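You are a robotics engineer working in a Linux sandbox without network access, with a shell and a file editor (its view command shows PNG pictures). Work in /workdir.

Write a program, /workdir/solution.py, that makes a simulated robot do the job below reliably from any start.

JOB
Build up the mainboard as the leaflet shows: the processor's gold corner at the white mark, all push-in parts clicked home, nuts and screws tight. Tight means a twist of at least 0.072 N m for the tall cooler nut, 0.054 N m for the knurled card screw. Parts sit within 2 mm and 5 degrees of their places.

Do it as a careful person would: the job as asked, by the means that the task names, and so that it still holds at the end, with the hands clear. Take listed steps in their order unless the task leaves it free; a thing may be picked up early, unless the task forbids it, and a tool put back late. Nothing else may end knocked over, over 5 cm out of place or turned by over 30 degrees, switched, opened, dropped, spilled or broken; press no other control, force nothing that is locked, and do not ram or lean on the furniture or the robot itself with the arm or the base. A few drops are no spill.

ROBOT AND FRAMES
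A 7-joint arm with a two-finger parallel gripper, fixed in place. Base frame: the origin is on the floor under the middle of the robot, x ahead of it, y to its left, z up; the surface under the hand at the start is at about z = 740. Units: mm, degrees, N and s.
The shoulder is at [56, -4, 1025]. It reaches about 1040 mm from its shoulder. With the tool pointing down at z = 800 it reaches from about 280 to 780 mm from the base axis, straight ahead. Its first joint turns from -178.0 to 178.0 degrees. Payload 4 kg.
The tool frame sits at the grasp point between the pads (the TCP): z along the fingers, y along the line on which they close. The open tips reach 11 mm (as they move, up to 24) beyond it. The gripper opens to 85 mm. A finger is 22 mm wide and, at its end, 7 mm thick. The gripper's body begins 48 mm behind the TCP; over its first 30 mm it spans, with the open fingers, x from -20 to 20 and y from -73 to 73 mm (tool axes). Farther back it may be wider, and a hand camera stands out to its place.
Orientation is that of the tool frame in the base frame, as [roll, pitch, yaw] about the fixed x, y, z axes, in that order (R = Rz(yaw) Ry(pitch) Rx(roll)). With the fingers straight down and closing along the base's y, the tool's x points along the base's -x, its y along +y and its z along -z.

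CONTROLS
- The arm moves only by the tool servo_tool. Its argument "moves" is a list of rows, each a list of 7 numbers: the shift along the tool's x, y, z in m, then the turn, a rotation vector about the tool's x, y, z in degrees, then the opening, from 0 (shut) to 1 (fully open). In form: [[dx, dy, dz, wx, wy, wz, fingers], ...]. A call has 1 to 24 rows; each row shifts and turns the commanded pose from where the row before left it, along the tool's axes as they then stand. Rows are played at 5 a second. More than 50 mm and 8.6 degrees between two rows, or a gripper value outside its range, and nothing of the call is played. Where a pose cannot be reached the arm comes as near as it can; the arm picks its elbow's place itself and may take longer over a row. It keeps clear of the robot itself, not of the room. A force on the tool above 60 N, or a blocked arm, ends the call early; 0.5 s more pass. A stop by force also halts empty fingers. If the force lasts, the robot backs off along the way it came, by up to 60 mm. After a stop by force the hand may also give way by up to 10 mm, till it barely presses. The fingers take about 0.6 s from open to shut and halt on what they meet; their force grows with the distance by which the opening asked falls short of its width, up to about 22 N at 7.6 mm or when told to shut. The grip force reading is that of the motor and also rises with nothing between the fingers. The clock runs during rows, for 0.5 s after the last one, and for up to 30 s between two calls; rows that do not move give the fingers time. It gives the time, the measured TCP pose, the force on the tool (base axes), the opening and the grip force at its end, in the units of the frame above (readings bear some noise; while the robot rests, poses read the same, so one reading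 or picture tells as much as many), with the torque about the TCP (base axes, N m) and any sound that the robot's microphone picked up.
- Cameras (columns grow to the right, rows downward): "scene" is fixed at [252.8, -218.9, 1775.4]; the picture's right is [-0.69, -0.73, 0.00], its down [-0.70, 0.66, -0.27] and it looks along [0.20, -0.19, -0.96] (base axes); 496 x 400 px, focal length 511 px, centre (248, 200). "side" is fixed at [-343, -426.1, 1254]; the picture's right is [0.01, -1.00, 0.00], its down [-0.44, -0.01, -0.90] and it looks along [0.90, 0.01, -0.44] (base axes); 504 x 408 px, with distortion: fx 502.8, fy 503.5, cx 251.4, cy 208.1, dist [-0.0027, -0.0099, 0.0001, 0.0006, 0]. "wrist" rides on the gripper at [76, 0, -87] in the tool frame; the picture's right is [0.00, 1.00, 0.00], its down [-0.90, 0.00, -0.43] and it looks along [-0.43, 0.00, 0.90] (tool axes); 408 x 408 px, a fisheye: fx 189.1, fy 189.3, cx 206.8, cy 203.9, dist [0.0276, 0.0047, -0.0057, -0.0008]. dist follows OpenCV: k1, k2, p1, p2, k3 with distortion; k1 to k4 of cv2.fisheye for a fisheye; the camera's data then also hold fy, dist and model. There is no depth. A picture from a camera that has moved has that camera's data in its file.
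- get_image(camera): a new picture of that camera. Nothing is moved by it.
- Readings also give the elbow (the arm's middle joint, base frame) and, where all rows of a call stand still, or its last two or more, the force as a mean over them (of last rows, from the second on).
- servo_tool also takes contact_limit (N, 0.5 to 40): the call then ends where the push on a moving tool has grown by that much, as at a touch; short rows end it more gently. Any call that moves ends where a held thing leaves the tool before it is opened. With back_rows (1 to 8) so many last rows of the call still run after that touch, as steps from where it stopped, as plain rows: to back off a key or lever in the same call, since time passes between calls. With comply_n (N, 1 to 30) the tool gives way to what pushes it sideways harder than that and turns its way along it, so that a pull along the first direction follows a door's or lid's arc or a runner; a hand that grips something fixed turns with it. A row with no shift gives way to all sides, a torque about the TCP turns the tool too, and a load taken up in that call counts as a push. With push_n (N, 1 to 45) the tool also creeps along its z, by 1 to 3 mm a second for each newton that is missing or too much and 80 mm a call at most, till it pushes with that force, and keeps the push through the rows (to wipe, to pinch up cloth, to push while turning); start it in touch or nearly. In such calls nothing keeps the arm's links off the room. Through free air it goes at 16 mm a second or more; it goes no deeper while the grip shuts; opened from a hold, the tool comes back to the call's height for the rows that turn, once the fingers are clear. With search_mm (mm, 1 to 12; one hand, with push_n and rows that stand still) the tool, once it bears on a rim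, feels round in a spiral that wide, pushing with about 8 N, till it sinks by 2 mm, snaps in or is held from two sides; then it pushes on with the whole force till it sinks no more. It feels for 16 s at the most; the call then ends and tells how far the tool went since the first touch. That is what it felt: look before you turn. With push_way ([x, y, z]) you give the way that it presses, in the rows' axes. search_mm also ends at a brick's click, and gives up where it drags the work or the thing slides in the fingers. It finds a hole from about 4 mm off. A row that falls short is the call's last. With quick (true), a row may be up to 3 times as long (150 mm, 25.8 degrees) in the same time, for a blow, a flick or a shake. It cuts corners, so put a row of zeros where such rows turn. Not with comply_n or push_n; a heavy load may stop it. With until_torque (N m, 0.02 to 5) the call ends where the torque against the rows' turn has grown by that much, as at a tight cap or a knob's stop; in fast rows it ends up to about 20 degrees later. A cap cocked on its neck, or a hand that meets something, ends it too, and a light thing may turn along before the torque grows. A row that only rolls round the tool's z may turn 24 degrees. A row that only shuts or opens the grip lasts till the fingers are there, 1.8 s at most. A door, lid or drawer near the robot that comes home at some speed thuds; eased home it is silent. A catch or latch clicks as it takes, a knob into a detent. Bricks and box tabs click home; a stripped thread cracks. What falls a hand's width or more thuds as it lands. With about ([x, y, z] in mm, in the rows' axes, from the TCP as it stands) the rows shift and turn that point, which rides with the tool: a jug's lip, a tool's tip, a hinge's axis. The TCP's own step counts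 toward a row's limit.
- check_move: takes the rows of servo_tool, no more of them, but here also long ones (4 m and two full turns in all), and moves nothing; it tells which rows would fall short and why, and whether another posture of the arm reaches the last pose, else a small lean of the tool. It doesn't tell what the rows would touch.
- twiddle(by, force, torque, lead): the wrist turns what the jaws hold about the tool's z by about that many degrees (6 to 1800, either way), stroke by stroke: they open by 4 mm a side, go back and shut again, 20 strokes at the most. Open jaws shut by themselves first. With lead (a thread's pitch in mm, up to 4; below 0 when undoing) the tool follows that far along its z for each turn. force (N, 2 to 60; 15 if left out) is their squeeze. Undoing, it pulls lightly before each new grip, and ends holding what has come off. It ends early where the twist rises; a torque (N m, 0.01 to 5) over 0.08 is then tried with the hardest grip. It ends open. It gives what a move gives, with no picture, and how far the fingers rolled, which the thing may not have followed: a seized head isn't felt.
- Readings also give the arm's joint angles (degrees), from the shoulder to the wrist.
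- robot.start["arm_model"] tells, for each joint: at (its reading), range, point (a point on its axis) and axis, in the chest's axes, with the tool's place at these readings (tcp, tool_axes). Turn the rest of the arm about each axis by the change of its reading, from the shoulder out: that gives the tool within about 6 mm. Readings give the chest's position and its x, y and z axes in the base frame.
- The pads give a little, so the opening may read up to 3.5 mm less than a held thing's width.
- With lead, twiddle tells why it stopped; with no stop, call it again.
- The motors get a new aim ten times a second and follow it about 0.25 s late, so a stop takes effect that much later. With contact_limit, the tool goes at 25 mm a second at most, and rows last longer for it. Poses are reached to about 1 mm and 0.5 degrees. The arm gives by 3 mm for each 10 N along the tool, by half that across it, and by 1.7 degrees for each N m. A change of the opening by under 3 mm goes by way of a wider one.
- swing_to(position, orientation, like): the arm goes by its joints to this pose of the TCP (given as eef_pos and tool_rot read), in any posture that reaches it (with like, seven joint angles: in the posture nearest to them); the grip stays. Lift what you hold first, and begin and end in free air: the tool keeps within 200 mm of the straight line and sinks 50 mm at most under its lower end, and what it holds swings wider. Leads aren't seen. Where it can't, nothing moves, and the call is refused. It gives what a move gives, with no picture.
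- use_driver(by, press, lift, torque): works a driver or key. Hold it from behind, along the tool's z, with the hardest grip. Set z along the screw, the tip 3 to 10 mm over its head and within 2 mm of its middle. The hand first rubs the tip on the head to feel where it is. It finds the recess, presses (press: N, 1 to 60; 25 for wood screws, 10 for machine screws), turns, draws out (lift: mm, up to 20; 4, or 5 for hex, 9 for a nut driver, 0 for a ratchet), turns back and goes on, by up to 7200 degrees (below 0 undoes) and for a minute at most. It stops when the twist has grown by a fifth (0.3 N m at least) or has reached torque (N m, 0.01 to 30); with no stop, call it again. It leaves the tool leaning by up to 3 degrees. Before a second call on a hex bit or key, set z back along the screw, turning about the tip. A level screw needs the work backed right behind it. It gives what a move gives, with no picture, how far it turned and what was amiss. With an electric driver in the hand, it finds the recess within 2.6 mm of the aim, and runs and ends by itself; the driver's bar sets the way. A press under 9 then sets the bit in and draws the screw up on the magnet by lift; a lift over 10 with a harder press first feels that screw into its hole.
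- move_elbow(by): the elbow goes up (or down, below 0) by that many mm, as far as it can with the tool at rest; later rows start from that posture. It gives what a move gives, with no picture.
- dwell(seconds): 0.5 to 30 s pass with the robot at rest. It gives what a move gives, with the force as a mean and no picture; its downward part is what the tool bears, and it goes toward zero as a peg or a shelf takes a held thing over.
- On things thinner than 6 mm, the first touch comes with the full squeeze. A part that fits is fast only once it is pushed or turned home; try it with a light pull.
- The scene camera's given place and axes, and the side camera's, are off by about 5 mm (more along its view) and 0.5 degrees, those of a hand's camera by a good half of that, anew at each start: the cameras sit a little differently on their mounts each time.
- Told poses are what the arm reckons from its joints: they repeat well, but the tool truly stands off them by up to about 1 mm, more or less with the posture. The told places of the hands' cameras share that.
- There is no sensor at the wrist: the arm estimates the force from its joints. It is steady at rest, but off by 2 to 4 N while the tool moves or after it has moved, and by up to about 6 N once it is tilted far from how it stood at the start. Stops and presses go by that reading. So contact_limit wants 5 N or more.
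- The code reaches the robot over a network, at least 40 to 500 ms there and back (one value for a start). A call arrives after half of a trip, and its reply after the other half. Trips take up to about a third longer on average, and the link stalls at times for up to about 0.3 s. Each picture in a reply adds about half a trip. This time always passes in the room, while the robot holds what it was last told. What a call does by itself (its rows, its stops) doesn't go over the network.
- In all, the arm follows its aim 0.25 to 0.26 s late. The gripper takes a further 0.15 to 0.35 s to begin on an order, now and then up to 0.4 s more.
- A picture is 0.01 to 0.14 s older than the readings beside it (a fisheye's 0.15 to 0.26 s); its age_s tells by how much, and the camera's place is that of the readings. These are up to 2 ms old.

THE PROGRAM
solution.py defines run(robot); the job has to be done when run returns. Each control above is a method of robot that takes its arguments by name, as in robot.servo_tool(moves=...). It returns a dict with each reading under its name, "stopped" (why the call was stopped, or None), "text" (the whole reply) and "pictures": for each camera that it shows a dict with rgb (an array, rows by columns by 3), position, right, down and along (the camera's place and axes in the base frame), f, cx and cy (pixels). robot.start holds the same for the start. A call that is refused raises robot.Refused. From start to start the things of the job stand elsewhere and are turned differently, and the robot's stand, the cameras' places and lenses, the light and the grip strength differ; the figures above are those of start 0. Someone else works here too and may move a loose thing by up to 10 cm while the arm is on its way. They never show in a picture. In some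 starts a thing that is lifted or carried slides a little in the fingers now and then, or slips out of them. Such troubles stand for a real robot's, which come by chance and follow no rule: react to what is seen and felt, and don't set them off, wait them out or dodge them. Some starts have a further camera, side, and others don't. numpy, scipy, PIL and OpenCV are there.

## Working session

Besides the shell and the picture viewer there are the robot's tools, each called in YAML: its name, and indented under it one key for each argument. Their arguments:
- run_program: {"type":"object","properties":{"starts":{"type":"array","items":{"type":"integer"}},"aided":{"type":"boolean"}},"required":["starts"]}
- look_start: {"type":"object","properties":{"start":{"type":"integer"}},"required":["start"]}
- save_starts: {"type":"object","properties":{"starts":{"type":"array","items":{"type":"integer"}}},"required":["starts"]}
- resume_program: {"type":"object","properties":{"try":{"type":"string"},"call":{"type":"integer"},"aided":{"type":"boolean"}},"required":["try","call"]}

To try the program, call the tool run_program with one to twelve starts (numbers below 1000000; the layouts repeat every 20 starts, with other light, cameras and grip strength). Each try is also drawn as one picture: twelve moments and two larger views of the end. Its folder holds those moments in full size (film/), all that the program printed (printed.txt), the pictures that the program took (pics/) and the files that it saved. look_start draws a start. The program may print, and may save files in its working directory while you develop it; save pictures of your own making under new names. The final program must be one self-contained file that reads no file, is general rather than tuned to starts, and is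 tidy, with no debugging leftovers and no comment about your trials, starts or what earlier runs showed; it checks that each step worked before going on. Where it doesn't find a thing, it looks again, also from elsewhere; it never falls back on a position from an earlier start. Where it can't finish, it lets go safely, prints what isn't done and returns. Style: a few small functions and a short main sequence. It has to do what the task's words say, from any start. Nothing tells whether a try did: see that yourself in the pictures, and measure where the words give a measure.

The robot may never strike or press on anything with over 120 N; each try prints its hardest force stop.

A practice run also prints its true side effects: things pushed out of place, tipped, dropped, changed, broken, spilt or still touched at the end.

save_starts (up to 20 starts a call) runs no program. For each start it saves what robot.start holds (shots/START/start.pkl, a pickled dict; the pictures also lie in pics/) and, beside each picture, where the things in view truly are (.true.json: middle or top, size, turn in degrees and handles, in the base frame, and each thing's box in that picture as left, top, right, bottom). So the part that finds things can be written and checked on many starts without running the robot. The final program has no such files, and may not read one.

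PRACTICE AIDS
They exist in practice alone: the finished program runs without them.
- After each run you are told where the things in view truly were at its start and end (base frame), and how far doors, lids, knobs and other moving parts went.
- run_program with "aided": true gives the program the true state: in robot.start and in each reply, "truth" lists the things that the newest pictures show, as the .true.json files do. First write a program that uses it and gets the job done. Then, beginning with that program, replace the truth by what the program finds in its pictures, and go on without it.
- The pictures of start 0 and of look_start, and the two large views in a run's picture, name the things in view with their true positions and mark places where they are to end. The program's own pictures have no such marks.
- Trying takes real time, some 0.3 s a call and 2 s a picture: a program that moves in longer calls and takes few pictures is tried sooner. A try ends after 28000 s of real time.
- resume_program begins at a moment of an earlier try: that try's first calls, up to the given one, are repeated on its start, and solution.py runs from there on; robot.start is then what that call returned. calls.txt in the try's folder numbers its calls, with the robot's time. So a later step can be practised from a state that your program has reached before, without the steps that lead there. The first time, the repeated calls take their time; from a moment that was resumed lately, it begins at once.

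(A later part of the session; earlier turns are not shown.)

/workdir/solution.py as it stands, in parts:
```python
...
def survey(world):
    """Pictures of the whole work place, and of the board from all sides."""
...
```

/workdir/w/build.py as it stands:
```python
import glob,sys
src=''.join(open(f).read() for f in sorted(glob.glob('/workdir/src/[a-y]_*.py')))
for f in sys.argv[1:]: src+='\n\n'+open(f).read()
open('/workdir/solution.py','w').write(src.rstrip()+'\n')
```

run_program:
  starts: [1,2,3,4,5,7,8,9,10]

```text
start 1: the program ran to its end; ended at 88 s after 54 calls; force stops 0; side effects: none; picture: runs/009_start1/film.png
truly, at the start (base frame, mm): processor middle [105.0, -635.0, 763.0], turned -130.0 degrees; processor heat sink middle [373.0, -192.0, 757.0], turned 28.0 degrees; coin cell middle [162.0, -578.0, 763.0], turned -130.0 degrees; beeper middle [259.0, -530.0, 748.0], turned -51.0 degrees; tall cooler nut middle [117.0, -409.0, 759.0], turned -126.0 degrees; tall cooler nut middle [58.0, -452.0, 759.0], turned -106.0 degrees; small cooler fan middle [587.0, -184.0, 747.0], turned -135.0 degrees; square chipset heat sink middle [730.0, -325.0, 748.0], turned -175.0 degrees; long regulator heat sink middle [485.0, -107.0, 751.0], turned 56.0 degrees; long memory card middle [208.0, -691.0, 763.0], turned -138.0 degrees; long memory card middle [230.0, -715.0, 763.0], turned -138.0 degrees; long memory card middle [251.0, -739.0, 763.0], turned -138.0 degrees; graphics card middle [491.0, -342.0, 758.0], turned -153.0 degrees; knurled card screw middle [196.0, -499.0, 751.0], turned 49.0 degrees; network card middle [585.0, -247.0, 761.0], turned 56.0 degrees; knurled card screw middle [114.0, -570.0, 757.0], turned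 -130.0 degrees
truly, at the end (base frame, mm): processor middle [105.0, -635.0, 763.0], turned -130.0 degrees; processor heat sink middle [373.0, -192.0, 757.0], turned 28.0 degrees; coin cell middle [162.0, -578.0, 763.0], turned -130.0 degrees; beeper middle [259.0, -530.0, 748.0], turned -51.0 degrees; tall cooler nut middle [117.0, -409.0, 759.0], turned -126.0 degrees; tall cooler nut middle [58.0, -452.0, 759.0], turned -106.0 degrees; small cooler fan middle [587.0, -184.0, 747.0], turned -135.0 degrees; square chipset heat sink middle [730.0, -325.0, 748.0], turned -175.0 degrees; long regulator heat sink middle [485.0, -107.0, 751.0], turned 56.0 degrees; long memory card middle [208.0, -691.0, 763.0], turned -138.0 degrees; long memory card middle [230.0, -715.0, 763.0], turned -138.0 degrees; long memory card middle [251.0, -739.0, 763.0], turned -138.0 degrees; graphics card middle [491.0, -342.0, 758.0], turned -153.0 degrees; knurled card screw middle [196.0, -499.0, 751.0], turned 49.0 degrees; network card middle [585.0, -247.0, 761.0], turned 56.0 degrees; knurled card screw middle [114.0, -570.0, 757.0], turned -130.0 degrees
board [ 358.3 -427.5  737.6] -134.89049066513866 [0.97 1.04 1.14] 1

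start 2: the program ran to its end; ended at 97 s after 53 calls; force stops 0; side effects: none; picture: runs/009_start2/film.png
truly, at the start (base frame, mm): processor middle [74.0, -598.0, 763.0], turned -140.0 degrees; processor heat sink middle [464.0, -41.0, 757.0], turned 133.0 degrees; coin cell middle [140.0, -551.0, 763.0], turned -140.0 degrees; beeper middle [-3.0, -557.0, 760.0], turned -74.0 degrees; tall cooler nut middle [142.0, -333.0, 759.0], turned 134.0 degrees; tall cooler nut middle [81.0, -389.0, 759.0], turned 175.0 degrees; small cooler fan middle [439.0, -201.0, 747.0], turned -50.0 degrees; square chipset heat sink middle [614.0, -177.0, 748.0], turned 142.0 degrees; long regulator heat sink middle [314.0, -136.0, 751.0], turned 84.0 degrees; long memory card middle [225.0, -639.0, 763.0], turned -164.0 degrees; long memory card middle [234.0, -669.0, 763.0], turned -164.0 degrees; long memory card middle [243.0, -700.0, 763.0], turned -164.0 degrees; graphics card middle [370.0, -392.0, 770.0], turned 48.0 degrees; knurled card screw middle [245.0, -506.0, 754.0], turned -115.0 degrees; network card middle [550.0, -250.0, 756.0], turned -55.0 degrees; knurled card screw middle [115.0, -409.0, 751.0], turned -78.0 degrees
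truly, at the end (base frame, mm): processor middle [74.0, -598.0, 763.0], turned -140.0 degrees; processor heat sink middle [464.0, -41.0, 757.0], turned 133.0 degrees; coin cell middle [140.0, -551.0, 763.0], turned -140.0 degrees; beeper middle [-3.0, -557.0, 760.0], turned -74.0 degrees; tall cooler nut middle [142.0, -333.0, 759.0], turned 134.0 degrees; tall cooler nut middle [81.0, -389.0, 759.0], turned 175.0 degrees; small cooler fan middle [439.0, -201.0, 747.0], turned -50.0 degrees; square chipset heat sink middle [614.0, -177.0, 748.0], turned 142.0 degrees; long regulator heat sink middle [314.0, -136.0, 751.0], turned 84.0 degrees; long memory card middle [225.0, -639.0, 763.0], turned -164.0 degrees; long memory card middle [234.0, -669.0, 763.0], turned -164.0 degrees; long memory card middle [243.0, -700.0, 763.0], turned -164.0 degrees; graphics card middle [370.0, -392.0, 770.0], turned 48.0 degrees; knurled card screw middle [245.0, -506.0, 754.0], turned -115.0 degrees; network card middle [550.0, -250.0, 756.0], turned -55.0 degrees; knurled card screw middle [115.0, -409.0, 751.0], turned -78.0 degrees
board [ 323.9 -390.7  740.8] -135.2727238661729 [0.85 0.91 1.03] 1

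start 3: the program ran to its end; ended at 93 s after 54 calls; force stops 0; side effects: none; picture: runs/009_start3/film.png
truly, at the start (base frame, mm): processor middle [56.0, -632.0, 763.0], turned -133.0 degrees; processor heat sink middle [384.0, -180.0, 757.0], turned -130.0 degrees; coin cell middle [115.0, -578.0, 763.0], turned -133.0 degrees; beeper middle [100.0, -757.0, 747.0], turned -114.0 degrees; tall cooler nut middle [57.0, -439.0, 759.0], turned -38.0 degrees; tall cooler nut middle [-58.0, -499.0, 759.0], turned -8.0 degrees; small cooler fan middle [632.0, -401.0, 747.0], turned 80.0 degrees; square chipset heat sink middle [485.0, -121.0, 748.0], turned 97.0 degrees; long regulator heat sink middle [159.0, -316.0, 751.0], turned -161.0 degrees; long memory card middle [165.0, -672.0, 763.0], turned -134.0 degrees; long memory card middle [188.0, -694.0, 763.0], turned -134.0 degrees; long memory card middle [211.0, -716.0, 763.0], turned -134.0 degrees; graphics card middle [454.0, -507.0, 751.0], turned -40.0 degrees; knurled card screw middle [98.0, -535.0, 757.0], turned -133.0 degrees; network card middle [399.0, -339.0, 758.0], turned -147.0 degrees; knurled card screw middle [68.0, -568.0, 757.0], turned -133.0 degrees
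truly, at the end (base frame, mm): processor middle [56.0, -632.0, 763.0], turned -133.0 degrees; processor heat sink middle [384.0, -180.0, 757.0], turned -130.0 degrees; coin cell middle [115.0, -578.0, 763.0], turned -133.0 degrees; beeper middle [100.0, -757.0, 747.0], turned -114.0 degrees; tall cooler nut middle [57.0, -439.0, 759.0], turned -38.0 degrees; tall cooler nut middle [-58.0, -499.0, 759.0], turned -8.0 degrees; small cooler fan middle [632.0, -401.0, 747.0], turned 80.0 degrees; square chipset heat sink middle [485.0, -121.0, 748.0], turned 97.0 degrees; long regulator heat sink middle [159.0, -316.0, 751.0], turned -161.0 degrees; long memory card middle [165.0, -672.0, 763.0], turned -134.0 degrees; long memory card middle [188.0, -694.0, 763.0], turned -134.0 degrees; long memory card middle [211.0, -716.0, 763.0], turned -134.0 degrees; graphics card middle [454.0, -507.0, 751.0], turned -40.0 degrees; knurled card screw middle [98.0, -535.0, 757.0], turned -133.0 degrees; network card middle [399.0, -339.0, 758.0], turned -147.0 degrees; knurled card screw middle [68.0, -568.0, 757.0], turned -133.0 degrees
board [ 286.6 -423.2  730.6] -135.03779678012725 [1.   1.12 1.31] 1

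start 4: the program ran to its end; ended at 77 s after 56 calls; force stops 0; side effects: none; picture: runs/009_start4/film.png
truly, at the start (base frame, mm): processor middle [87.0, -675.0, 763.0], turned -135.0 degrees; processor heat sink middle [417.0, -208.0, 757.0], turned -129.0 degrees; coin cell middle [148.0, -623.0, 763.0], turned -135.0 degrees; beeper middle [52.0, -726.0, 747.0], turned 52.0 degrees; tall cooler nut middle [54.0, -514.0, 759.0], turned -57.0 degrees; tall cooler nut middle [88.0, -471.0, 759.0], turned -107.0 degrees; small cooler fan middle [572.0, -256.0, 747.0], turned 129.0 degrees; square chipset heat sink middle [674.0, -353.0, 748.0], turned -88.0 degrees; long regulator heat sink middle [278.0, -215.0, 751.0], turned 62.0 degrees; long memory card middle [157.0, -707.0, 763.0], turned -137.0 degrees; long memory card middle [179.0, -730.0, 763.0], turned -137.0 degrees; long memory card middle [201.0, -754.0, 763.0], turned -137.0 degrees; graphics card middle [303.0, -568.0, 761.0], turned -135.0 degrees; knurled card screw middle [180.0, -506.0, 754.0], turned 125.0 degrees; network card middle [232.0, -350.0, 760.0], turned -54.0 degrees; knurled card screw middle [101.0, -611.0, 757.0], turned -135.0 degrees
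truly, at the end (base frame, mm): processor middle [87.0, -675.0, 763.0], turned -135.0 degrees; processor heat sink middle [417.0, -208.0, 757.0], turned -129.0 degrees; coin cell middle [148.0, -623.0, 763.0], turned -135.0 degrees; beeper middle [52.0, -726.0, 747.0], turned 52.0 degrees; tall cooler nut middle [54.0, -514.0, 759.0], turned -57.0 degrees; tall cooler nut middle [88.0, -471.0, 759.0], turned -107.0 degrees; small cooler fan middle [572.0, -256.0, 747.0], turned 129.0 degrees; square chipset heat sink middle [674.0, -353.0, 748.0], turned -88.0 degrees; long regulator heat sink middle [278.0, -215.0, 751.0], turned 62.0 degrees; long memory card middle [157.0, -707.0, 763.0], turned -137.0 degrees; long memory card middle [179.0, -730.0, 763.0], turned -137.0 degrees; long memory card middle [201.0, -754.0, 763.0], turned -137.0 degrees; graphics card middle [303.0, -568.0, 761.0], turned -135.0 degrees; knurled card screw middle [180.0, -506.0, 754.0], turned 125.0 degrees; network card middle [232.0, -350.0, 760.0], turned -54.0 degrees; knurled card screw middle [101.0, -611.0, 757.0], turned -135.0 degrees
board [ 321.6 -465.2  741.5] -135.37331924651096 [0.76 0.76 0.78] 1

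start 5: the program ran to its end; ended at 85 s after 56 calls; force stops 0; side effects: none; picture: runs/009_start5/film.png
truly, at the start (base frame, mm): processor middle [120.0, -544.0, 763.0], turned -135.0 degrees; processor heat sink middle [456.0, -110.0, 757.0], turned -135.0 degrees; coin cell middle [182.0, -493.0, 763.0], turned -135.0 degrees; beeper middle [241.0, -240.0, 747.0], turned -81.0 degrees; tall cooler nut middle [177.0, -284.0, 759.0], turned 157.0 degrees; tall cooler nut middle [139.0, -310.0, 759.0], turned -48.0 degrees; small cooler fan middle [544.0, -37.0, 747.0], turned -73.0 degrees; square chipset heat sink middle [731.0, -264.0, 748.0], turned -92.0 degrees; long regulator heat sink middle [472.0, 0.0, 751.0], turned 66.0 degrees; long memory card middle [173.0, -604.0, 763.0], turned -129.0 degrees; long memory card middle [198.0, -624.0, 763.0], turned -129.0 degrees; long memory card middle [223.0, -644.0, 763.0], turned -129.0 degrees; graphics card middle [403.0, -290.0, 767.0], turned 142.0 degrees; knurled card screw middle [170.0, -407.0, 751.0], turned 102.0 degrees; network card middle [320.0, -158.0, 750.0], turned -52.0 degrees; knurled card screw middle [89.0, -393.0, 751.0], turned 23.0 degrees
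truly, at the end (base frame, mm): processor middle [120.0, -544.0, 763.0], turned -135.0 degrees; processor heat sink middle [456.0, -110.0, 757.0], turned -135.0 degrees; coin cell middle [182.0, -493.0, 763.0], turned -135.0 degrees; beeper middle [241.0, -240.0, 747.0], turned -81.0 degrees; tall cooler nut middle [177.0, -284.0, 759.0], turned 157.0 degrees; tall cooler nut middle [139.0, -310.0, 759.0], turned -48.0 degrees; small cooler fan middle [544.0, -37.0, 747.0], turned -73.0 degrees; square chipset heat sink middle [731.0, -264.0, 748.0], turned -92.0 degrees; long regulator heat sink middle [472.0, 0.0, 751.0], turned 66.0 degrees; long memory card middle [173.0, -604.0, 763.0], turned -129.0 degrees; long memory card middle [198.0, -624.0, 763.0], turned -129.0 degrees; long memory card middle [223.0, -644.0, 763.0], turned -129.0 degrees; graphics card middle [403.0, -290.0, 767.0], turned 142.0 degrees; knurled card screw middle [170.0, -407.0, 751.0], turned 102.0 degrees; network card middle [320.0, -158.0, 750.0], turned -52.0 degrees; knurled card screw middle [89.0, -393.0, 751.0], turned 23.0 degrees
board [ 357.6 -360.6  739.8] -134.92784465568553 [0.84 0.91 1.04] 1

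start 7: the program ran to its end; ended at 107 s after 54 calls; force stops 0; side effects: none; picture: runs/009_start7/film.png
truly, at the start (base frame, mm): processor middle [191.0, -615.0, 763.0], turned -135.0 degrees; processor heat sink middle [507.0, -161.0, 757.0], turned -151.0 degrees; coin cell middle [252.0, -564.0, 763.0], turned -135.0 degrees; beeper middle [170.0, -470.0, 747.0], turned -138.0 degrees; tall cooler nut middle [214.0, -454.0, 759.0], turned -51.0 degrees; tall cooler nut middle [175.0, -521.0, 763.0], turned -135.0 degrees; small cooler fan middle [373.0, -238.0, 747.0], turned 15.0 degrees; square chipset heat sink middle [710.0, -422.0, 748.0], turned -145.0 degrees; long regulator heat sink middle [687.0, -172.0, 751.0], turned -16.0 degrees; long memory card middle [284.0, -688.0, 763.0], turned -110.0 degrees; long memory card middle [314.0, -699.0, 763.0], turned -110.0 degrees; long memory card middle [344.0, -710.0, 763.0], turned -110.0 degrees; graphics card middle [538.0, -374.0, 763.0], turned 53.0 degrees; knurled card screw middle [264.0, -494.0, 751.0], turned -171.0 degrees; network card middle [704.0, -241.0, 749.0], turned -139.0 degrees; knurled card screw middle [247.0, -605.0, 757.0], turned 100.0 degrees
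truly, at the end (base frame, mm): processor middle [191.0, -615.0, 763.0], turned -135.0 degrees; processor heat sink middle [507.0, -161.0, 757.0], turned -151.0 degrees; coin cell middle [252.0, -564.0, 763.0], turned -135.0 degrees; beeper middle [170.0, -470.0, 747.0], turned -138.0 degrees; tall cooler nut middle [214.0, -454.0, 759.0], turned -51.0 degrees; tall cooler nut middle [175.0, -521.0, 763.0], turned -135.0 degrees; small cooler fan middle [373.0, -238.0, 747.0], turned 15.0 degrees; square chipset heat sink middle [710.0, -422.0, 748.0], turned -145.0 degrees; long regulator heat sink middle [687.0, -172.0, 751.0], turned -16.0 degrees; long memory card middle [284.0, -688.0, 763.0], turned -110.0 degrees; long memory card middle [314.0, -699.0, 763.0], turned -110.0 degrees; long memory card middle [344.0, -710.0, 763.0], turned -110.0 degrees; graphics card middle [538.0, -374.0, 763.0], turned 53.0 degrees; knurled card screw middle [264.0, -494.0, 751.0], turned -171.0 degrees; network card middle [704.0, -241.0, 749.0], turned -139.0 degrees; knurled card screw middle [247.0, -605.0, 757.0], turned 100.0 degrees
board [ 432.2 -422.9  738.4] -135.19382409203723 [0.74 0.78 0.84] 1

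start 8: the program ran to its end; ended at 79 s after 56 calls; force stops 0; side effects: none; picture: runs/009_start8/film.png
truly, at the start (base frame, mm): processor middle [120.0, -615.0, 763.0], turned -135.0 degrees; processor heat sink middle [444.0, -169.0, 757.0], turned -135.0 degrees; coin cell middle [182.0, -564.0, 763.0], turned -135.0 degrees; beeper middle [-15.0, -598.0, 747.0], turned -17.0 degrees; tall cooler nut middle [83.0, -438.0, 759.0], turned 56.0 degrees; tall cooler nut middle [153.0, -423.0, 759.0], turned 148.0 degrees; small cooler fan middle [645.0, -212.0, 747.0], turned -97.0 degrees; square chipset heat sink middle [435.0, -79.0, 748.0], turned -9.0 degrees; long regulator heat sink middle [345.0, -200.0, 751.0], turned -40.0 degrees; long memory card middle [202.0, -670.0, 763.0], turned -124.0 degrees; long memory card middle [229.0, -688.0, 763.0], turned -124.0 degrees; long memory card middle [255.0, -706.0, 763.0], turned -124.0 degrees; graphics card middle [553.0, -287.0, 761.0], turned 130.0 degrees; knurled card screw middle [226.0, -532.0, 751.0], turned -177.0 degrees; network card middle [356.0, -338.0, 765.0], turned 135.0 degrees; knurled card screw middle [134.0, -552.0, 757.0], turned -135.0 degrees
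truly, at the end (base frame, mm): processor middle [120.0, -615.0, 763.0], turned -135.0 degrees; processor heat sink middle [444.0, -169.0, 757.0], turned -135.0 degrees; coin cell middle [182.0, -564.0, 763.0], turned -135.0 degrees; beeper middle [-15.0, -598.0, 747.0], turned -17.0 degrees; tall cooler nut middle [83.0, -438.0, 759.0], turned 56.0 degrees; tall cooler nut middle [153.0, -423.0, 759.0], turned 148.0 degrees; small cooler fan middle [645.0, -212.0, 747.0], turned -97.0 degrees; square chipset heat sink middle [435.0, -79.0, 748.0], turned -9.0 degrees; long regulator heat sink middle [345.0, -200.0, 751.0], turned -40.0 degrees; long memory card middle [202.0, -670.0, 763.0], turned -124.0 degrees; long memory card middle [229.0, -688.0, 763.0], turned -124.0 degrees; long memory card middle [255.0, -706.0, 763.0], turned -124.0 degrees; graphics card middle [553.0, -287.0, 761.0], turned 130.0 degrees; knurled card screw middle [226.0, -532.0, 751.0], turned -177.0 degrees; network card middle [356.0, -338.0, 765.0], turned 135.0 degrees; knurled card screw middle [134.0, -552.0, 757.0], turned -135.0 degrees
board [ 362.  -427.4  738.8] -135.33778878500743 [1.2  1.27 1.41] 1

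start 9: the program ran to its end; ended at 84 s after 56 calls; force stops 0; side effects: none; picture: runs/009_start9/film.png
truly, at the start (base frame, mm): processor middle [40.0, -641.0, 763.0], turned -130.0 degrees; processor heat sink middle [433.0, -142.0, 757.0], turned 36.0 degrees; coin cell middle [96.0, -584.0, 763.0], turned -130.0 degrees; beeper middle [320.0, -358.0, 758.0], turned 57.0 degrees; tall cooler nut middle [62.0, -437.0, 759.0], turned -173.0 degrees; tall cooler nut middle [-47.0, -489.0, 759.0], turned 22.0 degrees; small cooler fan middle [648.0, -418.0, 747.0], turned -135.0 degrees; square chipset heat sink middle [526.0, -172.0, 748.0], turned 18.0 degrees; long regulator heat sink middle [267.0, -198.0, 751.0], turned -178.0 degrees; long memory card middle [187.0, -686.0, 763.0], turned -155.0 degrees; long memory card middle [200.0, -715.0, 763.0], turned -155.0 degrees; long memory card middle [214.0, -744.0, 763.0], turned -155.0 degrees; graphics card middle [577.0, -378.0, 747.0], turned 67.0 degrees; knurled card screw middle [77.0, -542.0, 757.0], turned -130.0 degrees; network card middle [427.0, -419.0, 756.0], turned 39.0 degrees; knurled card screw middle [48.0, -577.0, 757.0], turned -130.0 degrees
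truly, at the end (base frame, mm): processor middle [40.0, -641.0, 763.0], turned -130.0 degrees; processor heat sink middle [433.0, -142.0, 757.0], turned 36.0 degrees; coin cell middle [96.0, -584.0, 763.0], turned -130.0 degrees; beeper middle [320.0, -358.0, 758.0], turned 57.0 degrees; tall cooler nut middle [62.0, -437.0, 759.0], turned -173.0 degrees; tall cooler nut middle [-47.0, -489.0, 759.0], turned 22.0 degrees; small cooler fan middle [648.0, -418.0, 747.0], turned -135.0 degrees; square chipset heat sink middle [526.0, -172.0, 748.0], turned 18.0 degrees; long regulator heat sink middle [267.0, -198.0, 751.0], turned -178.0 degrees; long memory card middle [187.0, -686.0, 763.0], turned -155.0 degrees; long memory card middle [200.0, -715.0, 763.0], turned -155.0 degrees; long memory card middle [214.0, -744.0, 763.0], turned -155.0 degrees; graphics card middle [577.0, -378.0, 747.0], turned 67.0 degrees; knurled card screw middle [77.0, -542.0, 757.0], turned -130.0 degrees; network card middle [427.0, -419.0, 756.0], turned 39.0 degrees; knurled card screw middle [48.0, -577.0, 757.0], turned -130.0 degrees
board [ 287.7 -427.4  737.8] -135.1557838450259 [0.97 0.95 1.04] 1

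start 10: the program ran to its end; ended at 80 s after 56 calls; force stops 0; side effects: none; picture: runs/009_start10/film.png
truly, at the start (base frame, mm): processor middle [144.0, -550.0, 763.0], turned -134.0 degrees; processor heat sink middle [453.0, -56.0, 757.0], turned -140.0 degrees; coin cell middle [205.0, -498.0, 763.0], turned -134.0 degrees; beeper middle [444.0, -322.0, 758.0], turned 122.0 degrees; tall cooler nut middle [206.0, -377.0, 759.0], turned -30.0 degrees; tall cooler nut middle [145.0, -321.0, 759.0], turned 71.0 degrees; small cooler fan middle [612.0, -55.0, 747.0], turned 49.0 degrees; square chipset heat sink middle [740.0, -313.0, 748.0], turned -66.0 degrees; long regulator heat sink middle [549.0, 16.0, 751.0], turned 110.0 degrees; long memory card middle [266.0, -542.0, 763.0], turned -146.0 degrees; long memory card middle [284.0, -569.0, 763.0], turned -146.0 degrees; long memory card middle [301.0, -595.0, 763.0], turned -146.0 degrees; graphics card middle [560.0, -314.0, 770.0], turned 152.0 degrees; knurled card screw middle [218.0, -444.0, 757.0], turned -5.0 degrees; network card middle [329.0, -127.0, 749.0], turned -158.0 degrees; knurled card screw middle [158.0, -487.0, 757.0], turned -134.0 degrees
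truly, at the end (base frame, mm): processor middle [144.0, -550.0, 763.0], turned -134.0 degrees; processor heat sink middle [453.0, -56.0, 757.0], turned -140.0 degrees; coin cell middle [205.0, -498.0, 763.0], turned -134.0 degrees; beeper middle [444.0, -322.0, 758.0], turned 122.0 degrees; tall cooler nut middle [206.0, -377.0, 759.0], turned -30.0 degrees; tall cooler nut middle [145.0, -321.0, 759.0], turned 71.0 degrees; small cooler fan middle [612.0, -55.0, 747.0], turned 49.0 degrees; square chipset heat sink middle [740.0, -313.0, 748.0], turned -66.0 degrees; long regulator heat sink middle [549.0, 16.0, 751.0], turned 110.0 degrees; long memory card middle [266.0, -542.0, 763.0], turned -146.0 degrees; long memory card middle [284.0, -569.0, 763.0], turned -146.0 degrees; long memory card middle [301.0, -595.0, 763.0], turned -146.0 degrees; graphics card middle [560.0, -314.0, 770.0], turned 152.0 degrees; knurled card screw middle [218.0, -444.0, 757.0], turned -5.0 degrees; network card middle [329.0, -127.0, 749.0], turned -158.0 degrees; knurled card screw middle [158.0, -487.0, 757.0], turned -134.0 degrees
board [ 394.3 -314.9  745. ] -134.96176650225723 [0.84 0.91 1.05] 1
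```

run_program:
  starts: [11,12,13,14,15,16,17,18,19,20,26]

```text
start 11: the program ran to its end; ended at 83 s after 53 calls; force stops 0; side effects: none; picture: runs/010_start11/film.png
truly, at the start (base frame, mm): processor middle [120.0, -544.0, 763.0], turned -135.0 degrees; processor heat sink middle [453.0, -112.0, 757.0], turned -129.0 degrees; coin cell middle [182.0, -493.0, 763.0], turned -135.0 degrees; beeper middle [61.0, -366.0, 747.0], turned -145.0 degrees; tall cooler nut middle [136.0, -419.0, 763.0], turned -135.0 degrees; tall cooler nut middle [102.0, -355.0, 759.0], turned 163.0 degrees; small cooler fan middle [597.0, -129.0, 747.0], turned -126.0 degrees; square chipset heat sink middle [501.0, 2.0, 748.0], turned -132.0 degrees; long regulator heat sink middle [381.0, -74.0, 751.0], turned 24.0 degrees; long memory card middle [237.0, -620.0, 763.0], turned -113.0 degrees; long memory card middle [267.0, -633.0, 763.0], turned -113.0 degrees; long memory card middle [296.0, -645.0, 763.0], turned -113.0 degrees; graphics card middle [666.0, -316.0, 753.0], turned 137.0 degrees; knurled card screw middle [258.0, -494.0, 751.0], turned -71.0 degrees; network card middle [344.0, -195.0, 752.0], turned 110.0 degrees; knurled card screw middle [134.0, -481.0, 757.0], turned -135.0 degrees
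truly, at the end (base frame, mm): processor middle [120.0, -544.0, 763.0], turned -135.0 degrees; processor heat sink middle [453.0, -112.0, 757.0], turned -129.0 degrees; coin cell middle [182.0, -493.0, 763.0], turned -135.0 degrees; beeper middle [61.0, -366.0, 747.0], turned -145.0 degrees; tall cooler nut middle [136.0, -419.0, 763.0], turned -135.0 degrees; tall cooler nut middle [102.0, -355.0, 759.0], turned 163.0 degrees; small cooler fan middle [597.0, -129.0, 747.0], turned -126.0 degrees; square chipset heat sink middle [501.0, 2.0, 748.0], turned -132.0 degrees; long regulator heat sink middle [381.0, -74.0, 751.0], turned 24.0 degrees; long memory card middle [237.0, -620.0, 763.0], turned -113.0 degrees; long memory card middle [267.0, -633.0, 763.0], turned -113.0 degrees; long memory card middle [296.0, -645.0, 763.0], turned -113.0 degrees; graphics card middle [666.0, -316.0, 753.0], turned 137.0 degrees; knurled card screw middle [258.0, -494.0, 751.0], turned -71.0 degrees; network card middle [344.0, -195.0, 752.0], turned 110.0 degrees; knurled card screw middle [134.0, -481.0, 757.0], turned -135.0 degrees
board [ 359.5 -358.2  736.8] -134.81064625560725 [1.12 1.15 1.22] 1

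start 12: the program ran to its end; ended at 89 s after 53 calls; force stops 0; side effects: none; picture: runs/010_start12/film.png
truly, at the start (base frame, mm): processor middle [97.0, -645.0, 763.0], turned -138.0 degrees; processor heat sink middle [451.0, -126.0, 757.0], turned 55.0 degrees; coin cell middle [161.0, -597.0, 763.0], turned -138.0 degrees; beeper middle [267.0, -547.0, 747.0], turned 66.0 degrees; tall cooler nut middle [192.0, -412.0, 762.0], turned -178.0 degrees; tall cooler nut middle [18.0, -517.0, 759.0], turned 73.0 degrees; small cooler fan middle [568.0, -170.0, 747.0], turned -108.0 degrees; square chipset heat sink middle [660.0, -244.0, 748.0], turned -127.0 degrees; long regulator heat sink middle [287.0, -240.0, 751.0], turned -148.0 degrees; long memory card middle [200.0, -665.0, 763.0], turned -124.0 degrees; long memory card middle [226.0, -683.0, 763.0], turned -124.0 degrees; long memory card middle [253.0, -701.0, 763.0], turned -124.0 degrees; graphics card middle [346.0, -456.0, 778.0], turned 120.0 degrees; knurled card screw middle [157.0, -477.0, 751.0], turned -180.0 degrees; network card middle [637.0, -320.0, 754.0], turned -137.0 degrees; knurled card screw middle [114.0, -582.0, 757.0], turned -138.0 degrees
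truly, at the end (base frame, mm): processor middle [97.0, -645.0, 763.0], turned -138.0 degrees; processor heat sink middle [451.0, -126.0, 757.0], turned 55.0 degrees; coin cell middle [161.0, -597.0, 763.0], turned -138.0 degrees; beeper middle [267.0, -547.0, 747.0], turned 66.0 degrees; tall cooler nut middle [192.0, -412.0, 762.0], turned -178.0 degrees; tall cooler nut middle [18.0, -517.0, 759.0], turned 73.0 degrees; small cooler fan middle [568.0, -170.0, 747.0], turned -108.0 degrees; square chipset heat sink middle [660.0, -244.0, 748.0], turned -127.0 degrees; long regulator heat sink middle [287.0, -240.0, 751.0], turned -148.0 degrees; long memory card middle [200.0, -665.0, 763.0], turned -124.0 degrees; long memory card middle [226.0, -683.0, 763.0], turned -124.0 degrees; long memory card middle [253.0, -701.0, 763.0], turned -124.0 degrees; graphics card middle [346.0, -456.0, 778.0], turned 120.0 degrees; knurled card screw middle [157.0, -477.0, 751.0], turned -180.0 degrees; network card middle [637.0, -320.0, 754.0], turned -137.0 degrees; knurled card screw middle [114.0, -582.0, 757.0], turned -138.0 degrees
board [ 353.4 -426.   736.9] -135.00209210211335 [0.91 0.93 0.99] 1

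start 13: the program ran to its end; ended at 75 s after 54 calls; force stops 0; side effects: none; picture: runs/010_start13/film.png
truly, at the start (base frame, mm): processor middle [200.0, -524.0, 763.0], turned -143.0 degrees; processor heat sink middle [562.0, -74.0, 757.0], turned -135.0 degrees; coin cell middle [268.0, -481.0, 763.0], turned -143.0 degrees; beeper middle [299.0, -251.0, 747.0], turned -151.0 degrees; tall cooler nut middle [260.0, -265.0, 759.0], turned 94.0 degrees; tall cooler nut middle [159.0, -343.0, 759.0], turned 5.0 degrees; small cooler fan middle [528.0, -6.0, 747.0], turned 153.0 degrees; square chipset heat sink middle [714.0, -102.0, 748.0], turned 74.0 degrees; long regulator heat sink middle [401.0, -119.0, 751.0], turned -40.0 degrees; long memory card middle [319.0, -561.0, 763.0], turned -132.0 degrees; long memory card middle [342.0, -583.0, 763.0], turned -132.0 degrees; long memory card middle [366.0, -604.0, 763.0], turned -132.0 degrees; graphics card middle [402.0, -253.0, 763.0], turned 75.0 degrees; knurled card screw middle [259.0, -436.0, 757.0], turned -143.0 degrees; network card middle [504.0, -301.0, 770.0], turned -36.0 degrees; knurled card screw middle [223.0, -463.0, 757.0], turned -143.0 degrees
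truly, at the end (base frame, mm): processor middle [200.0, -524.0, 763.0], turned -143.0 degrees; processor heat sink middle [562.0, -74.0, 757.0], turned -135.0 degrees; coin cell middle [268.0, -481.0, 763.0], turned -143.0 degrees; tall cooler nut middle [260.0, -265.0, 759.0], turned 94.0 degrees; tall cooler nut middle [159.0, -343.0, 759.0], turned 5.0 degrees; small cooler fan middle [528.0, -6.0, 747.0], turned 153.0 degrees; square chipset heat sink middle [714.0, -102.0, 748.0], turned 74.0 degrees; long regulator heat sink middle [401.0, -119.0, 751.0], turned -40.0 degrees; long memory card middle [319.0, -561.0, 763.0], turned -132.0 degrees; long memory card middle [342.0, -583.0, 763.0], turned -132.0 degrees; long memory card middle [366.0, -604.0, 763.0], turned -132.0 degrees; graphics card middle [402.0, -253.0, 763.0], turned 75.0 degrees; knurled card screw middle [259.0, -436.0, 757.0], turned -143.0 degrees; network card middle [504.0, -301.0, 770.0], turned -36.0 degrees; knurled card screw middle [223.0, -463.0, 757.0], turned -143.0 degrees; card rack middle [655.0, -200.0, 755.0], turned -135.0 degrees
board [ 465.6 -319.3  737.9] -135.07598931435635 [1.02 1.07 1.22] 1

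start 14: the program ran to its end; ended at 73 s after 54 calls; force stops 0; side effects: none; picture: runs/010_start14/film.png
truly, at the start (base frame, mm): processor middle [90.0, -642.0, 763.0], turned -138.0 degrees; processor heat sink middle [465.0, -131.0, 757.0], turned 20.0 degrees; coin cell middle [154.0, -593.0, 763.0], turned -138.0 degrees; beeper middle [313.0, -553.0, 758.0], turned -57.0 degrees; tall cooler nut middle [111.0, -428.0, 759.0], turned -79.0 degrees; tall cooler nut middle [79.0, -547.0, 763.0], turned -138.0 degrees; small cooler fan middle [355.0, -205.0, 747.0], turned -177.0 degrees; square chipset heat sink middle [734.0, -320.0, 748.0], turned -96.0 degrees; long regulator heat sink middle [270.0, -262.0, 751.0], turned 75.0 degrees; long memory card middle [178.0, -678.0, 763.0], turned -127.0 degrees; long memory card middle [203.0, -697.0, 763.0], turned -127.0 degrees; long memory card middle [229.0, -717.0, 763.0], turned -127.0 degrees; graphics card middle [546.0, -295.0, 760.0], turned -64.0 degrees; knurled card screw middle [239.0, -538.0, 751.0], turned -49.0 degrees; network card middle [345.0, -455.0, 776.0], turned 39.0 degrees; knurled card screw middle [108.0, -579.0, 757.0], turned -138.0 degrees
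truly, at the end (base frame, mm): processor middle [90.0, -642.0, 763.0], turned -138.0 degrees; processor heat sink middle [465.0, -131.0, 757.0], turned 20.0 degrees; coin cell middle [154.0, -593.0, 763.0], turned -138.0 degrees; beeper middle [313.0, -553.0, 758.0], turned -57.0 degrees; tall cooler nut middle [111.0, -428.0, 759.0], turned -79.0 degrees; tall cooler nut middle [79.0, -547.0, 763.0], turned -138.0 degrees; small cooler fan middle [355.0, -205.0, 747.0], turned -177.0 degrees; square chipset heat sink middle [734.0, -320.0, 748.0], turned -96.0 degrees; long regulator heat sink middle [270.0, -262.0, 751.0], turned 75.0 degrees; long memory card middle [178.0, -678.0, 763.0], turned -127.0 degrees; long memory card middle [203.0, -697.0, 763.0], turned -127.0 degrees; long memory card middle [229.0, -717.0, 763.0], turned -127.0 degrees; graphics card middle [546.0, -295.0, 760.0], turned -64.0 degrees; knurled card screw middle [239.0, -538.0, 751.0], turned -49.0 degrees; network card middle [345.0, -455.0, 776.0], turned 39.0 degrees; knurled card screw middle [108.0, -579.0, 757.0], turned -138.0 degrees
board [ 357.5 -425.5  731.6] -135.09647525997968 [1.05 1.04 1.09] 1

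start 15: the program ran to its end; ended at 98 s after 56 calls; force stops 0; side effects: none; picture: runs/010_start15/film.png
truly, at the start (base frame, mm): processor middle [75.0, -690.0, 763.0], turned -138.0 degrees; processor heat sink middle [400.0, -274.0, 757.0], turned -142.0 degrees; coin cell middle [139.0, -642.0, 763.0], turned -138.0 degrees; beeper middle [260.0, -812.0, 747.0], turned -23.0 degrees; tall cooler nut middle [103.0, -480.0, 759.0], turned 79.0 degrees; tall cooler nut middle [64.0, -596.0, 763.0], turned -138.0 degrees; small cooler fan middle [597.0, -259.0, 747.0], turned 110.0 degrees; square chipset heat sink middle [487.0, -168.0, 748.0], turned 36.0 degrees; long regulator heat sink middle [181.0, -436.0, 751.0], turned -125.0 degrees; long memory card middle [217.0, -691.0, 763.0], turned -134.0 degrees; long memory card middle [240.0, -714.0, 763.0], turned -134.0 degrees; long memory card middle [263.0, -736.0, 763.0], turned -134.0 degrees; graphics card middle [345.0, -340.0, 753.0], turned 169.0 degrees; knurled card screw middle [223.0, -611.0, 746.0], turned -51.0 degrees; network card middle [547.0, -541.0, 775.0], turned -166.0 degrees; knurled card screw middle [92.0, -628.0, 757.0], turned -138.0 degrees
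truly, at the end (base frame, mm): processor middle [75.0, -690.0, 763.0], turned -138.0 degrees; processor heat sink middle [400.0, -274.0, 757.0], turned -142.0 degrees; coin cell middle [139.0, -642.0, 763.0], turned -138.0 degrees; beeper middle [260.0, -812.0, 747.0], turned -23.0 degrees; tall cooler nut middle [103.0, -480.0, 759.0], turned 79.0 degrees; tall cooler nut middle [64.0, -596.0, 763.0], turned -138.0 degrees; small cooler fan middle [597.0, -259.0, 747.0], turned 110.0 degrees; square chipset heat sink middle [487.0, -168.0, 748.0], turned 36.0 degrees; long regulator heat sink middle [181.0, -436.0, 751.0], turned -125.0 degrees; long memory card middle [217.0, -691.0, 763.0], turned -134.0 degrees; long memory card middle [240.0, -714.0, 763.0], turned -134.0 degrees; long memory card middle [263.0, -736.0, 763.0], turned -134.0 degrees; graphics card middle [345.0, -340.0, 753.0], turned 169.0 degrees; knurled card screw middle [223.0, -611.0, 746.0], turned -51.0 degrees; network card middle [547.0, -541.0, 775.0], turned -166.0 degrees; knurled card screw middle [92.0, -628.0, 757.0], turned -138.0 degrees
board [ 359.1 -496.   739.1] -135.0688974214615 [1.04 1.07 1.09] 1

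start 16: the program ran to its end; ended at 71 s after 52 calls; force stops 0; side effects: none; picture: runs/010_start16/film.png
truly, at the start (base frame, mm): processor middle [111.0, -640.0, 763.0], turned -138.0 degrees; processor heat sink middle [425.0, -144.0, 757.0], turned -132.0 degrees; coin cell middle [175.0, -592.0, 763.0], turned -138.0 degrees; beeper middle [44.0, -677.0, 747.0], turned -41.0 degrees; tall cooler nut middle [160.0, -395.0, 759.0], turned -117.0 degrees; tall cooler nut middle [66.0, -469.0, 759.0], turned 144.0 degrees; small cooler fan middle [560.0, -148.0, 747.0], turned 121.0 degrees; square chipset heat sink middle [653.0, -271.0, 748.0], turned -157.0 degrees; long regulator heat sink middle [359.0, -227.0, 751.0], turned -21.0 degrees; long memory card middle [209.0, -679.0, 763.0], turned -138.0 degrees; long memory card middle [231.0, -703.0, 763.0], turned -138.0 degrees; long memory card middle [252.0, -727.0, 763.0], turned -138.0 degrees; graphics card middle [413.0, -462.0, 766.0], turned -67.0 degrees; knurled card screw middle [241.0, -542.0, 751.0], turned 132.0 degrees; network card middle [459.0, -296.0, 756.0], turned -155.0 degrees; knurled card screw middle [129.0, -578.0, 757.0], turned -138.0 degrees
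truly, at the end (base frame, mm): processor middle [111.0, -640.0, 763.0], turned -138.0 degrees; processor heat sink middle [425.0, -144.0, 757.0], turned -132.0 degrees; coin cell middle [175.0, -592.0, 763.0], turned -138.0 degrees; beeper middle [44.0, -677.0, 747.0], turned -41.0 degrees; tall cooler nut middle [160.0, -395.0, 759.0], turned -117.0 degrees; tall cooler nut middle [66.0, -469.0, 759.0], turned 144.0 degrees; small cooler fan middle [560.0, -148.0, 747.0], turned 121.0 degrees; square chipset heat sink middle [653.0, -271.0, 748.0], turned -157.0 degrees; long regulator heat sink middle [359.0, -227.0, 751.0], turned -21.0 degrees; long memory card middle [209.0, -679.0, 763.0], turned -138.0 degrees; long memory card middle [231.0, -703.0, 763.0], turned -138.0 degrees; long memory card middle [252.0, -727.0, 763.0], turned -138.0 degrees; graphics card middle [413.0, -462.0, 766.0], turned -67.0 degrees; knurled card screw middle [241.0, -542.0, 751.0], turned 132.0 degrees; network card middle [459.0, -296.0, 756.0], turned -155.0 degrees; knurled card screw middle [129.0, -578.0, 757.0], turned -138.0 degrees
board [ 359.  -431.7  738.6] -135.0039707167592 [1.02 1.06 1.17] 1

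start 17: the program ran to its end; ended at 78 s after 53 calls; force stops 0; side effects: none; picture: runs/010_start17/film.png
truly, at the start (base frame, mm): processor middle [194.0, -620.0, 763.0], turned -133.0 degrees; processor heat sink middle [492.0, -181.0, 757.0], turned -126.0 degrees; coin cell middle [253.0, -566.0, 763.0], turned -133.0 degrees; beeper middle [85.0, -537.0, 747.0], turned -28.0 degrees; tall cooler nut middle [151.0, -441.0, 759.0], turned -19.0 degrees; tall cooler nut middle [188.0, -420.0, 759.0], turned -178.0 degrees; small cooler fan middle [564.0, -64.0, 747.0], turned 32.0 degrees; square chipset heat sink middle [638.0, -460.0, 748.0], turned 136.0 degrees; long regulator heat sink middle [437.0, -140.0, 751.0], turned 45.0 degrees; long memory card middle [309.0, -685.0, 763.0], turned -131.0 degrees; long memory card middle [333.0, -707.0, 763.0], turned -131.0 degrees; long memory card middle [357.0, -728.0, 763.0], turned -131.0 degrees; graphics card middle [419.0, -500.0, 776.0], turned 83.0 degrees; knurled card screw middle [283.0, -353.0, 751.0], turned -39.0 degrees; network card middle [654.0, -217.0, 753.0], turned -119.0 degrees; knurled card screw middle [206.0, -556.0, 757.0], turned -133.0 degrees
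truly, at the end (base frame, mm): processor middle [194.0, -620.0, 763.0], turned -133.0 degrees; processor heat sink middle [492.0, -181.0, 757.0], turned -126.0 degrees; coin cell middle [253.0, -566.0, 763.0], turned -133.0 degrees; beeper middle [85.0, -537.0, 747.0], turned -28.0 degrees; tall cooler nut middle [151.0, -441.0, 759.0], turned -19.0 degrees; tall cooler nut middle [188.0, -420.0, 759.0], turned -178.0 degrees; small cooler fan middle [564.0, -64.0, 747.0], turned 32.0 degrees; square chipset heat sink middle [638.0, -460.0, 748.0], turned 136.0 degrees; long regulator heat sink middle [437.0, -140.0, 751.0], turned 45.0 degrees; long memory card middle [309.0, -685.0, 763.0], turned -131.0 degrees; long memory card middle [333.0, -707.0, 763.0], turned -131.0 degrees; long memory card middle [357.0, -728.0, 763.0], turned -131.0 degrees; graphics card middle [419.0, -500.0, 776.0], turned 83.0 degrees; knurled card screw middle [283.0, -353.0, 751.0], turned -39.0 degrees; network card middle [654.0, -217.0, 753.0], turned -119.0 degrees; knurled card screw middle [206.0, -556.0, 757.0], turned -133.0 degrees
board [ 431.  -432.   737.5] -135.08077901693883 [1.02 1.09 1.22] 1

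start 18: the program ran to its end; ended at 86 s after 56 calls; force stops 0; side effects: none; picture: runs/010_start18/film.png
truly, at the start (base frame, mm): processor middle [85.0, -580.0, 763.0], turned -135.0 degrees; processor heat sink middle [374.0, -155.0, 757.0], turned -53.0 degrees; coin cell middle [146.0, -528.0, 763.0], turned -135.0 degrees; beeper middle [322.0, -578.0, 750.0], turned 45.0 degrees; tall cooler nut middle [110.0, -368.0, 759.0], turned 63.0 degrees; tall cooler nut middle [-24.0, -466.0, 759.0], turned -34.0 degrees; small cooler fan middle [468.0, -80.0, 747.0], turned -113.0 degrees; square chipset heat sink middle [698.0, -296.0, 748.0], turned -33.0 degrees; long regulator heat sink middle [275.0, -186.0, 751.0], turned 161.0 degrees; long memory card middle [140.0, -631.0, 763.0], turned -143.0 degrees; long memory card middle [159.0, -656.0, 763.0], turned -143.0 degrees; long memory card middle [179.0, -682.0, 763.0], turned -143.0 degrees; graphics card middle [553.0, -138.0, 756.0], turned 157.0 degrees; knurled card screw middle [175.0, -436.0, 754.0], turned -113.0 degrees; network card middle [539.0, -377.0, 755.0], turned 66.0 degrees; knurled card screw middle [99.0, -516.0, 757.0], turned -135.0 degrees
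truly, at the end (base frame, mm): processor middle [85.0, -580.0, 763.0], turned -135.0 degrees; processor heat sink middle [374.0, -155.0, 757.0], turned -53.0 degrees; coin cell middle [146.0, -528.0, 763.0], turned -135.0 degrees; beeper middle [322.0, -578.0, 750.0], turned 45.0 degrees; tall cooler nut middle [110.0, -368.0, 759.0], turned 63.0 degrees; tall cooler nut middle [-24.0, -466.0, 759.0], turned -34.0 degrees; small cooler fan middle [468.0, -80.0, 747.0], turned -113.0 degrees; square chipset heat sink middle [698.0, -296.0, 748.0], turned -33.0 degrees; long regulator heat sink middle [275.0, -186.0, 751.0], turned 161.0 degrees; long memory card middle [140.0, -631.0, 763.0], turned -143.0 degrees; long memory card middle [159.0, -656.0, 763.0], turned -143.0 degrees; long memory card middle [179.0, -682.0, 763.0], turned -143.0 degrees; graphics card middle [553.0, -138.0, 756.0], turned 157.0 degrees; knurled card screw middle [175.0, -436.0, 754.0], turned -113.0 degrees; network card middle [539.0, -377.0, 755.0], turned 66.0 degrees; knurled card screw middle [99.0, -516.0, 757.0], turned -135.0 degrees
board [ 326.2 -388.2  739.4] -134.9325319370672 [1.12 1.16 1.27] 1

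start 19: the program ran to its end; ended at 79 s after 57 calls; force stops 0; side effects: none; picture: runs/010_start19/film.png
truly, at the start (base frame, mm): processor middle [181.0, -529.0, 763.0], turned -140.0 degrees; processor heat sink middle [428.0, -109.0, 757.0], turned -92.0 degrees; coin cell middle [247.0, -483.0, 763.0], turned -140.0 degrees; beeper middle [256.0, -231.0, 747.0], turned 110.0 degrees; tall cooler nut middle [261.0, -273.0, 759.0], turned -38.0 degrees; tall cooler nut middle [173.0, -434.0, 763.0], turned -140.0 degrees; small cooler fan middle [569.0, -88.0, 747.0], turned 158.0 degrees; square chipset heat sink middle [881.0, -265.0, 748.0], turned -61.0 degrees; long regulator heat sink middle [623.0, 10.0, 751.0], turned -172.0 degrees; long memory card middle [378.0, -572.0, 763.0], turned -140.0 degrees; long memory card middle [399.0, -596.0, 763.0], turned -140.0 degrees; long memory card middle [419.0, -621.0, 763.0], turned -140.0 degrees; graphics card middle [725.0, -334.0, 747.0], turned 41.0 degrees; knurled card screw middle [259.0, -319.0, 751.0], turned 90.0 degrees; network card middle [467.0, -368.0, 787.0], turned 167.0 degrees; knurled card screw middle [200.0, -467.0, 757.0], turned -140.0 degrees
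truly, at the end (base frame, mm): processor middle [181.0, -529.0, 763.0], turned -140.0 degrees; processor heat sink middle [428.0, -109.0, 757.0], turned -92.0 degrees; coin cell middle [247.0, -483.0, 763.0], turned -140.0 degrees; beeper middle [256.0, -231.0, 747.0], turned 110.0 degrees; tall cooler nut middle [261.0, -273.0, 759.0], turned -38.0 degrees; tall cooler nut middle [173.0, -434.0, 763.0], turned -140.0 degrees; small cooler fan middle [569.0, -88.0, 747.0], turned 158.0 degrees; square chipset heat sink middle [881.0, -265.0, 748.0], turned -61.0 degrees; long regulator heat sink middle [623.0, 10.0, 751.0], turned -172.0 degrees; long memory card middle [378.0, -572.0, 763.0], turned -140.0 degrees; long memory card middle [399.0, -596.0, 763.0], turned -140.0 degrees; long memory card middle [419.0, -621.0, 763.0], turned -140.0 degrees; graphics card middle [725.0, -334.0, 747.0], turned 41.0 degrees; knurled card screw middle [259.0, -319.0, 751.0], turned 90.0 degrees; network card middle [467.0, -368.0, 787.0], turned 167.0 degrees; knurled card screw middle [200.0, -467.0, 757.0], turned -140.0 degrees
board [ 462.9 -316.5  732.3] -134.8081334001762 [0.96 1.05 1.22] 1

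start 20: the program ran to its end; ended at 88 s after 56 calls; force stops 0; side effects: none; picture: runs/010_start20/film.png
truly, at the start (base frame, mm): processor middle [226.0, -580.0, 763.0], turned -135.0 degrees; processor heat sink middle [560.0, -167.0, 757.0], turned -136.0 degrees; coin cell middle [288.0, -528.0, 763.0], turned -135.0 degrees; beeper middle [417.0, -505.0, 758.0], turned -15.0 degrees; tall cooler nut middle [242.0, -411.0, 759.0], turned -170.0 degrees; tall cooler nut middle [179.0, -435.0, 759.0], turned 159.0 degrees; small cooler fan middle [716.0, -157.0, 747.0], turned 141.0 degrees; square chipset heat sink middle [558.0, -65.0, 748.0], turned -154.0 degrees; long regulator heat sink middle [443.0, -147.0, 751.0], turned -8.0 degrees; long memory card middle [367.0, -633.0, 763.0], turned -133.0 degrees; long memory card middle [390.0, -655.0, 763.0], turned -133.0 degrees; long memory card middle [414.0, -677.0, 763.0], turned -133.0 degrees; graphics card middle [708.0, -334.0, 785.0], turned -22.0 degrees; knurled card screw middle [321.0, -460.0, 751.0], turned -151.0 degrees; network card middle [373.0, -281.0, 761.0], turned -68.0 degrees; knurled card screw middle [287.0, -586.0, 746.0], turned 45.0 degrees
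truly, at the end (base frame, mm): processor middle [226.0, -580.0, 763.0], turned -135.0 degrees; processor heat sink middle [560.0, -167.0, 757.0], turned -136.0 degrees; coin cell middle [288.0, -528.0, 763.0], turned -135.0 degrees; beeper middle [417.0, -505.0, 758.0], turned -15.0 degrees; tall cooler nut middle [242.0, -411.0, 759.0], turned -170.0 degrees; tall cooler nut middle [179.0, -435.0, 759.0], turned 159.0 degrees; small cooler fan middle [716.0, -157.0, 747.0], turned 141.0 degrees; square chipset heat sink middle [558.0, -65.0, 748.0], turned -154.0 degrees; long regulator heat sink middle [443.0, -147.0, 751.0], turned -8.0 degrees; long memory card middle [367.0, -633.0, 763.0], turned -133.0 degrees; long memory card middle [390.0, -655.0, 763.0], turned -133.0 degrees; long memory card middle [414.0, -677.0, 763.0], turned -133.0 degrees; graphics card middle [708.0, -334.0, 785.0], turned -22.0 degrees; knurled card screw middle [321.0, -460.0, 751.0], turned -151.0 degrees; network card middle [373.0, -281.0, 761.0], turned -68.0 degrees; knurled card screw middle [287.0, -586.0, 746.0], turned 45.0 degrees
board [ 465.9 -391.1  737.3] -135.05326099993533 [1.05 1.06 1.1 ] 1

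start 26: the program ran to its end; ended at 88 s after 54 calls; force stops 0; side effects: none; picture: runs/010_start26/film.png
truly, at the start (base frame, mm): processor middle [158.0, -635.0, 763.0], turned -139.0 degrees; processor heat sink middle [528.0, -183.0, 757.0], turned -133.0 degrees; coin cell middle [223.0, -588.0, 763.0], turned -139.0 degrees; beeper middle [481.0, -446.0, 758.0], turned -69.0 degrees; tall cooler nut middle [260.0, -368.0, 759.0], turned 7.0 degrees; tall cooler nut middle [160.0, -416.0, 759.0], turned -73.0 degrees; small cooler fan middle [685.0, -185.0, 747.0], turned 80.0 degrees; square chipset heat sink middle [753.0, -287.0, 748.0], turned -144.0 degrees; long regulator heat sink middle [564.0, -69.0, 751.0], turned -41.0 degrees; long memory card middle [280.0, -680.0, 763.0], turned -131.0 degrees; long memory card middle [304.0, -701.0, 763.0], turned -131.0 degrees; long memory card middle [328.0, -723.0, 763.0], turned -131.0 degrees; graphics card middle [403.0, -461.0, 771.0], turned 129.0 degrees; knurled card screw middle [286.0, -472.0, 754.0], turned 82.0 degrees; network card middle [566.0, -356.0, 758.0], turned -135.0 degrees; knurled card screw middle [303.0, -555.0, 751.0], turned 41.0 degrees
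truly, at the end (base frame, mm): processor middle [158.0, -635.0, 763.0], turned -139.0 degrees; processor heat sink middle [528.0, -183.0, 757.0], turned -133.0 degrees; coin cell middle [223.0, -588.0, 763.0], turned -139.0 degrees; beeper middle [481.0, -446.0, 758.0], turned -69.0 degrees; tall cooler nut middle [260.0, -368.0, 759.0], turned 7.0 degrees; tall cooler nut middle [160.0, -416.0, 759.0], turned -73.0 degrees; small cooler fan middle [685.0, -185.0, 747.0], turned 80.0 degrees; square chipset heat sink middle [753.0, -287.0, 748.0], turned -144.0 degrees; long regulator heat sink middle [564.0, -69.0, 751.0], turned -41.0 degrees; long memory card middle [280.0, -680.0, 763.0], turned -131.0 degrees; long memory card middle [304.0, -701.0, 763.0], turned -131.0 degrees; long memory card middle [328.0, -723.0, 763.0], turned -131.0 degrees; graphics card middle [403.0, -461.0, 771.0], turned 129.0 degrees; knurled card screw middle [286.0, -472.0, 754.0], turned 82.0 degrees; network card middle [566.0, -356.0, 758.0], turned -135.0 degrees; knurled card screw middle [303.0, -555.0, 751.0], turned 41.0 degrees
board [ 427.4 -428.1  741.2] -135.4915560392327 [0.87 0.93 1.1 ] 1
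```

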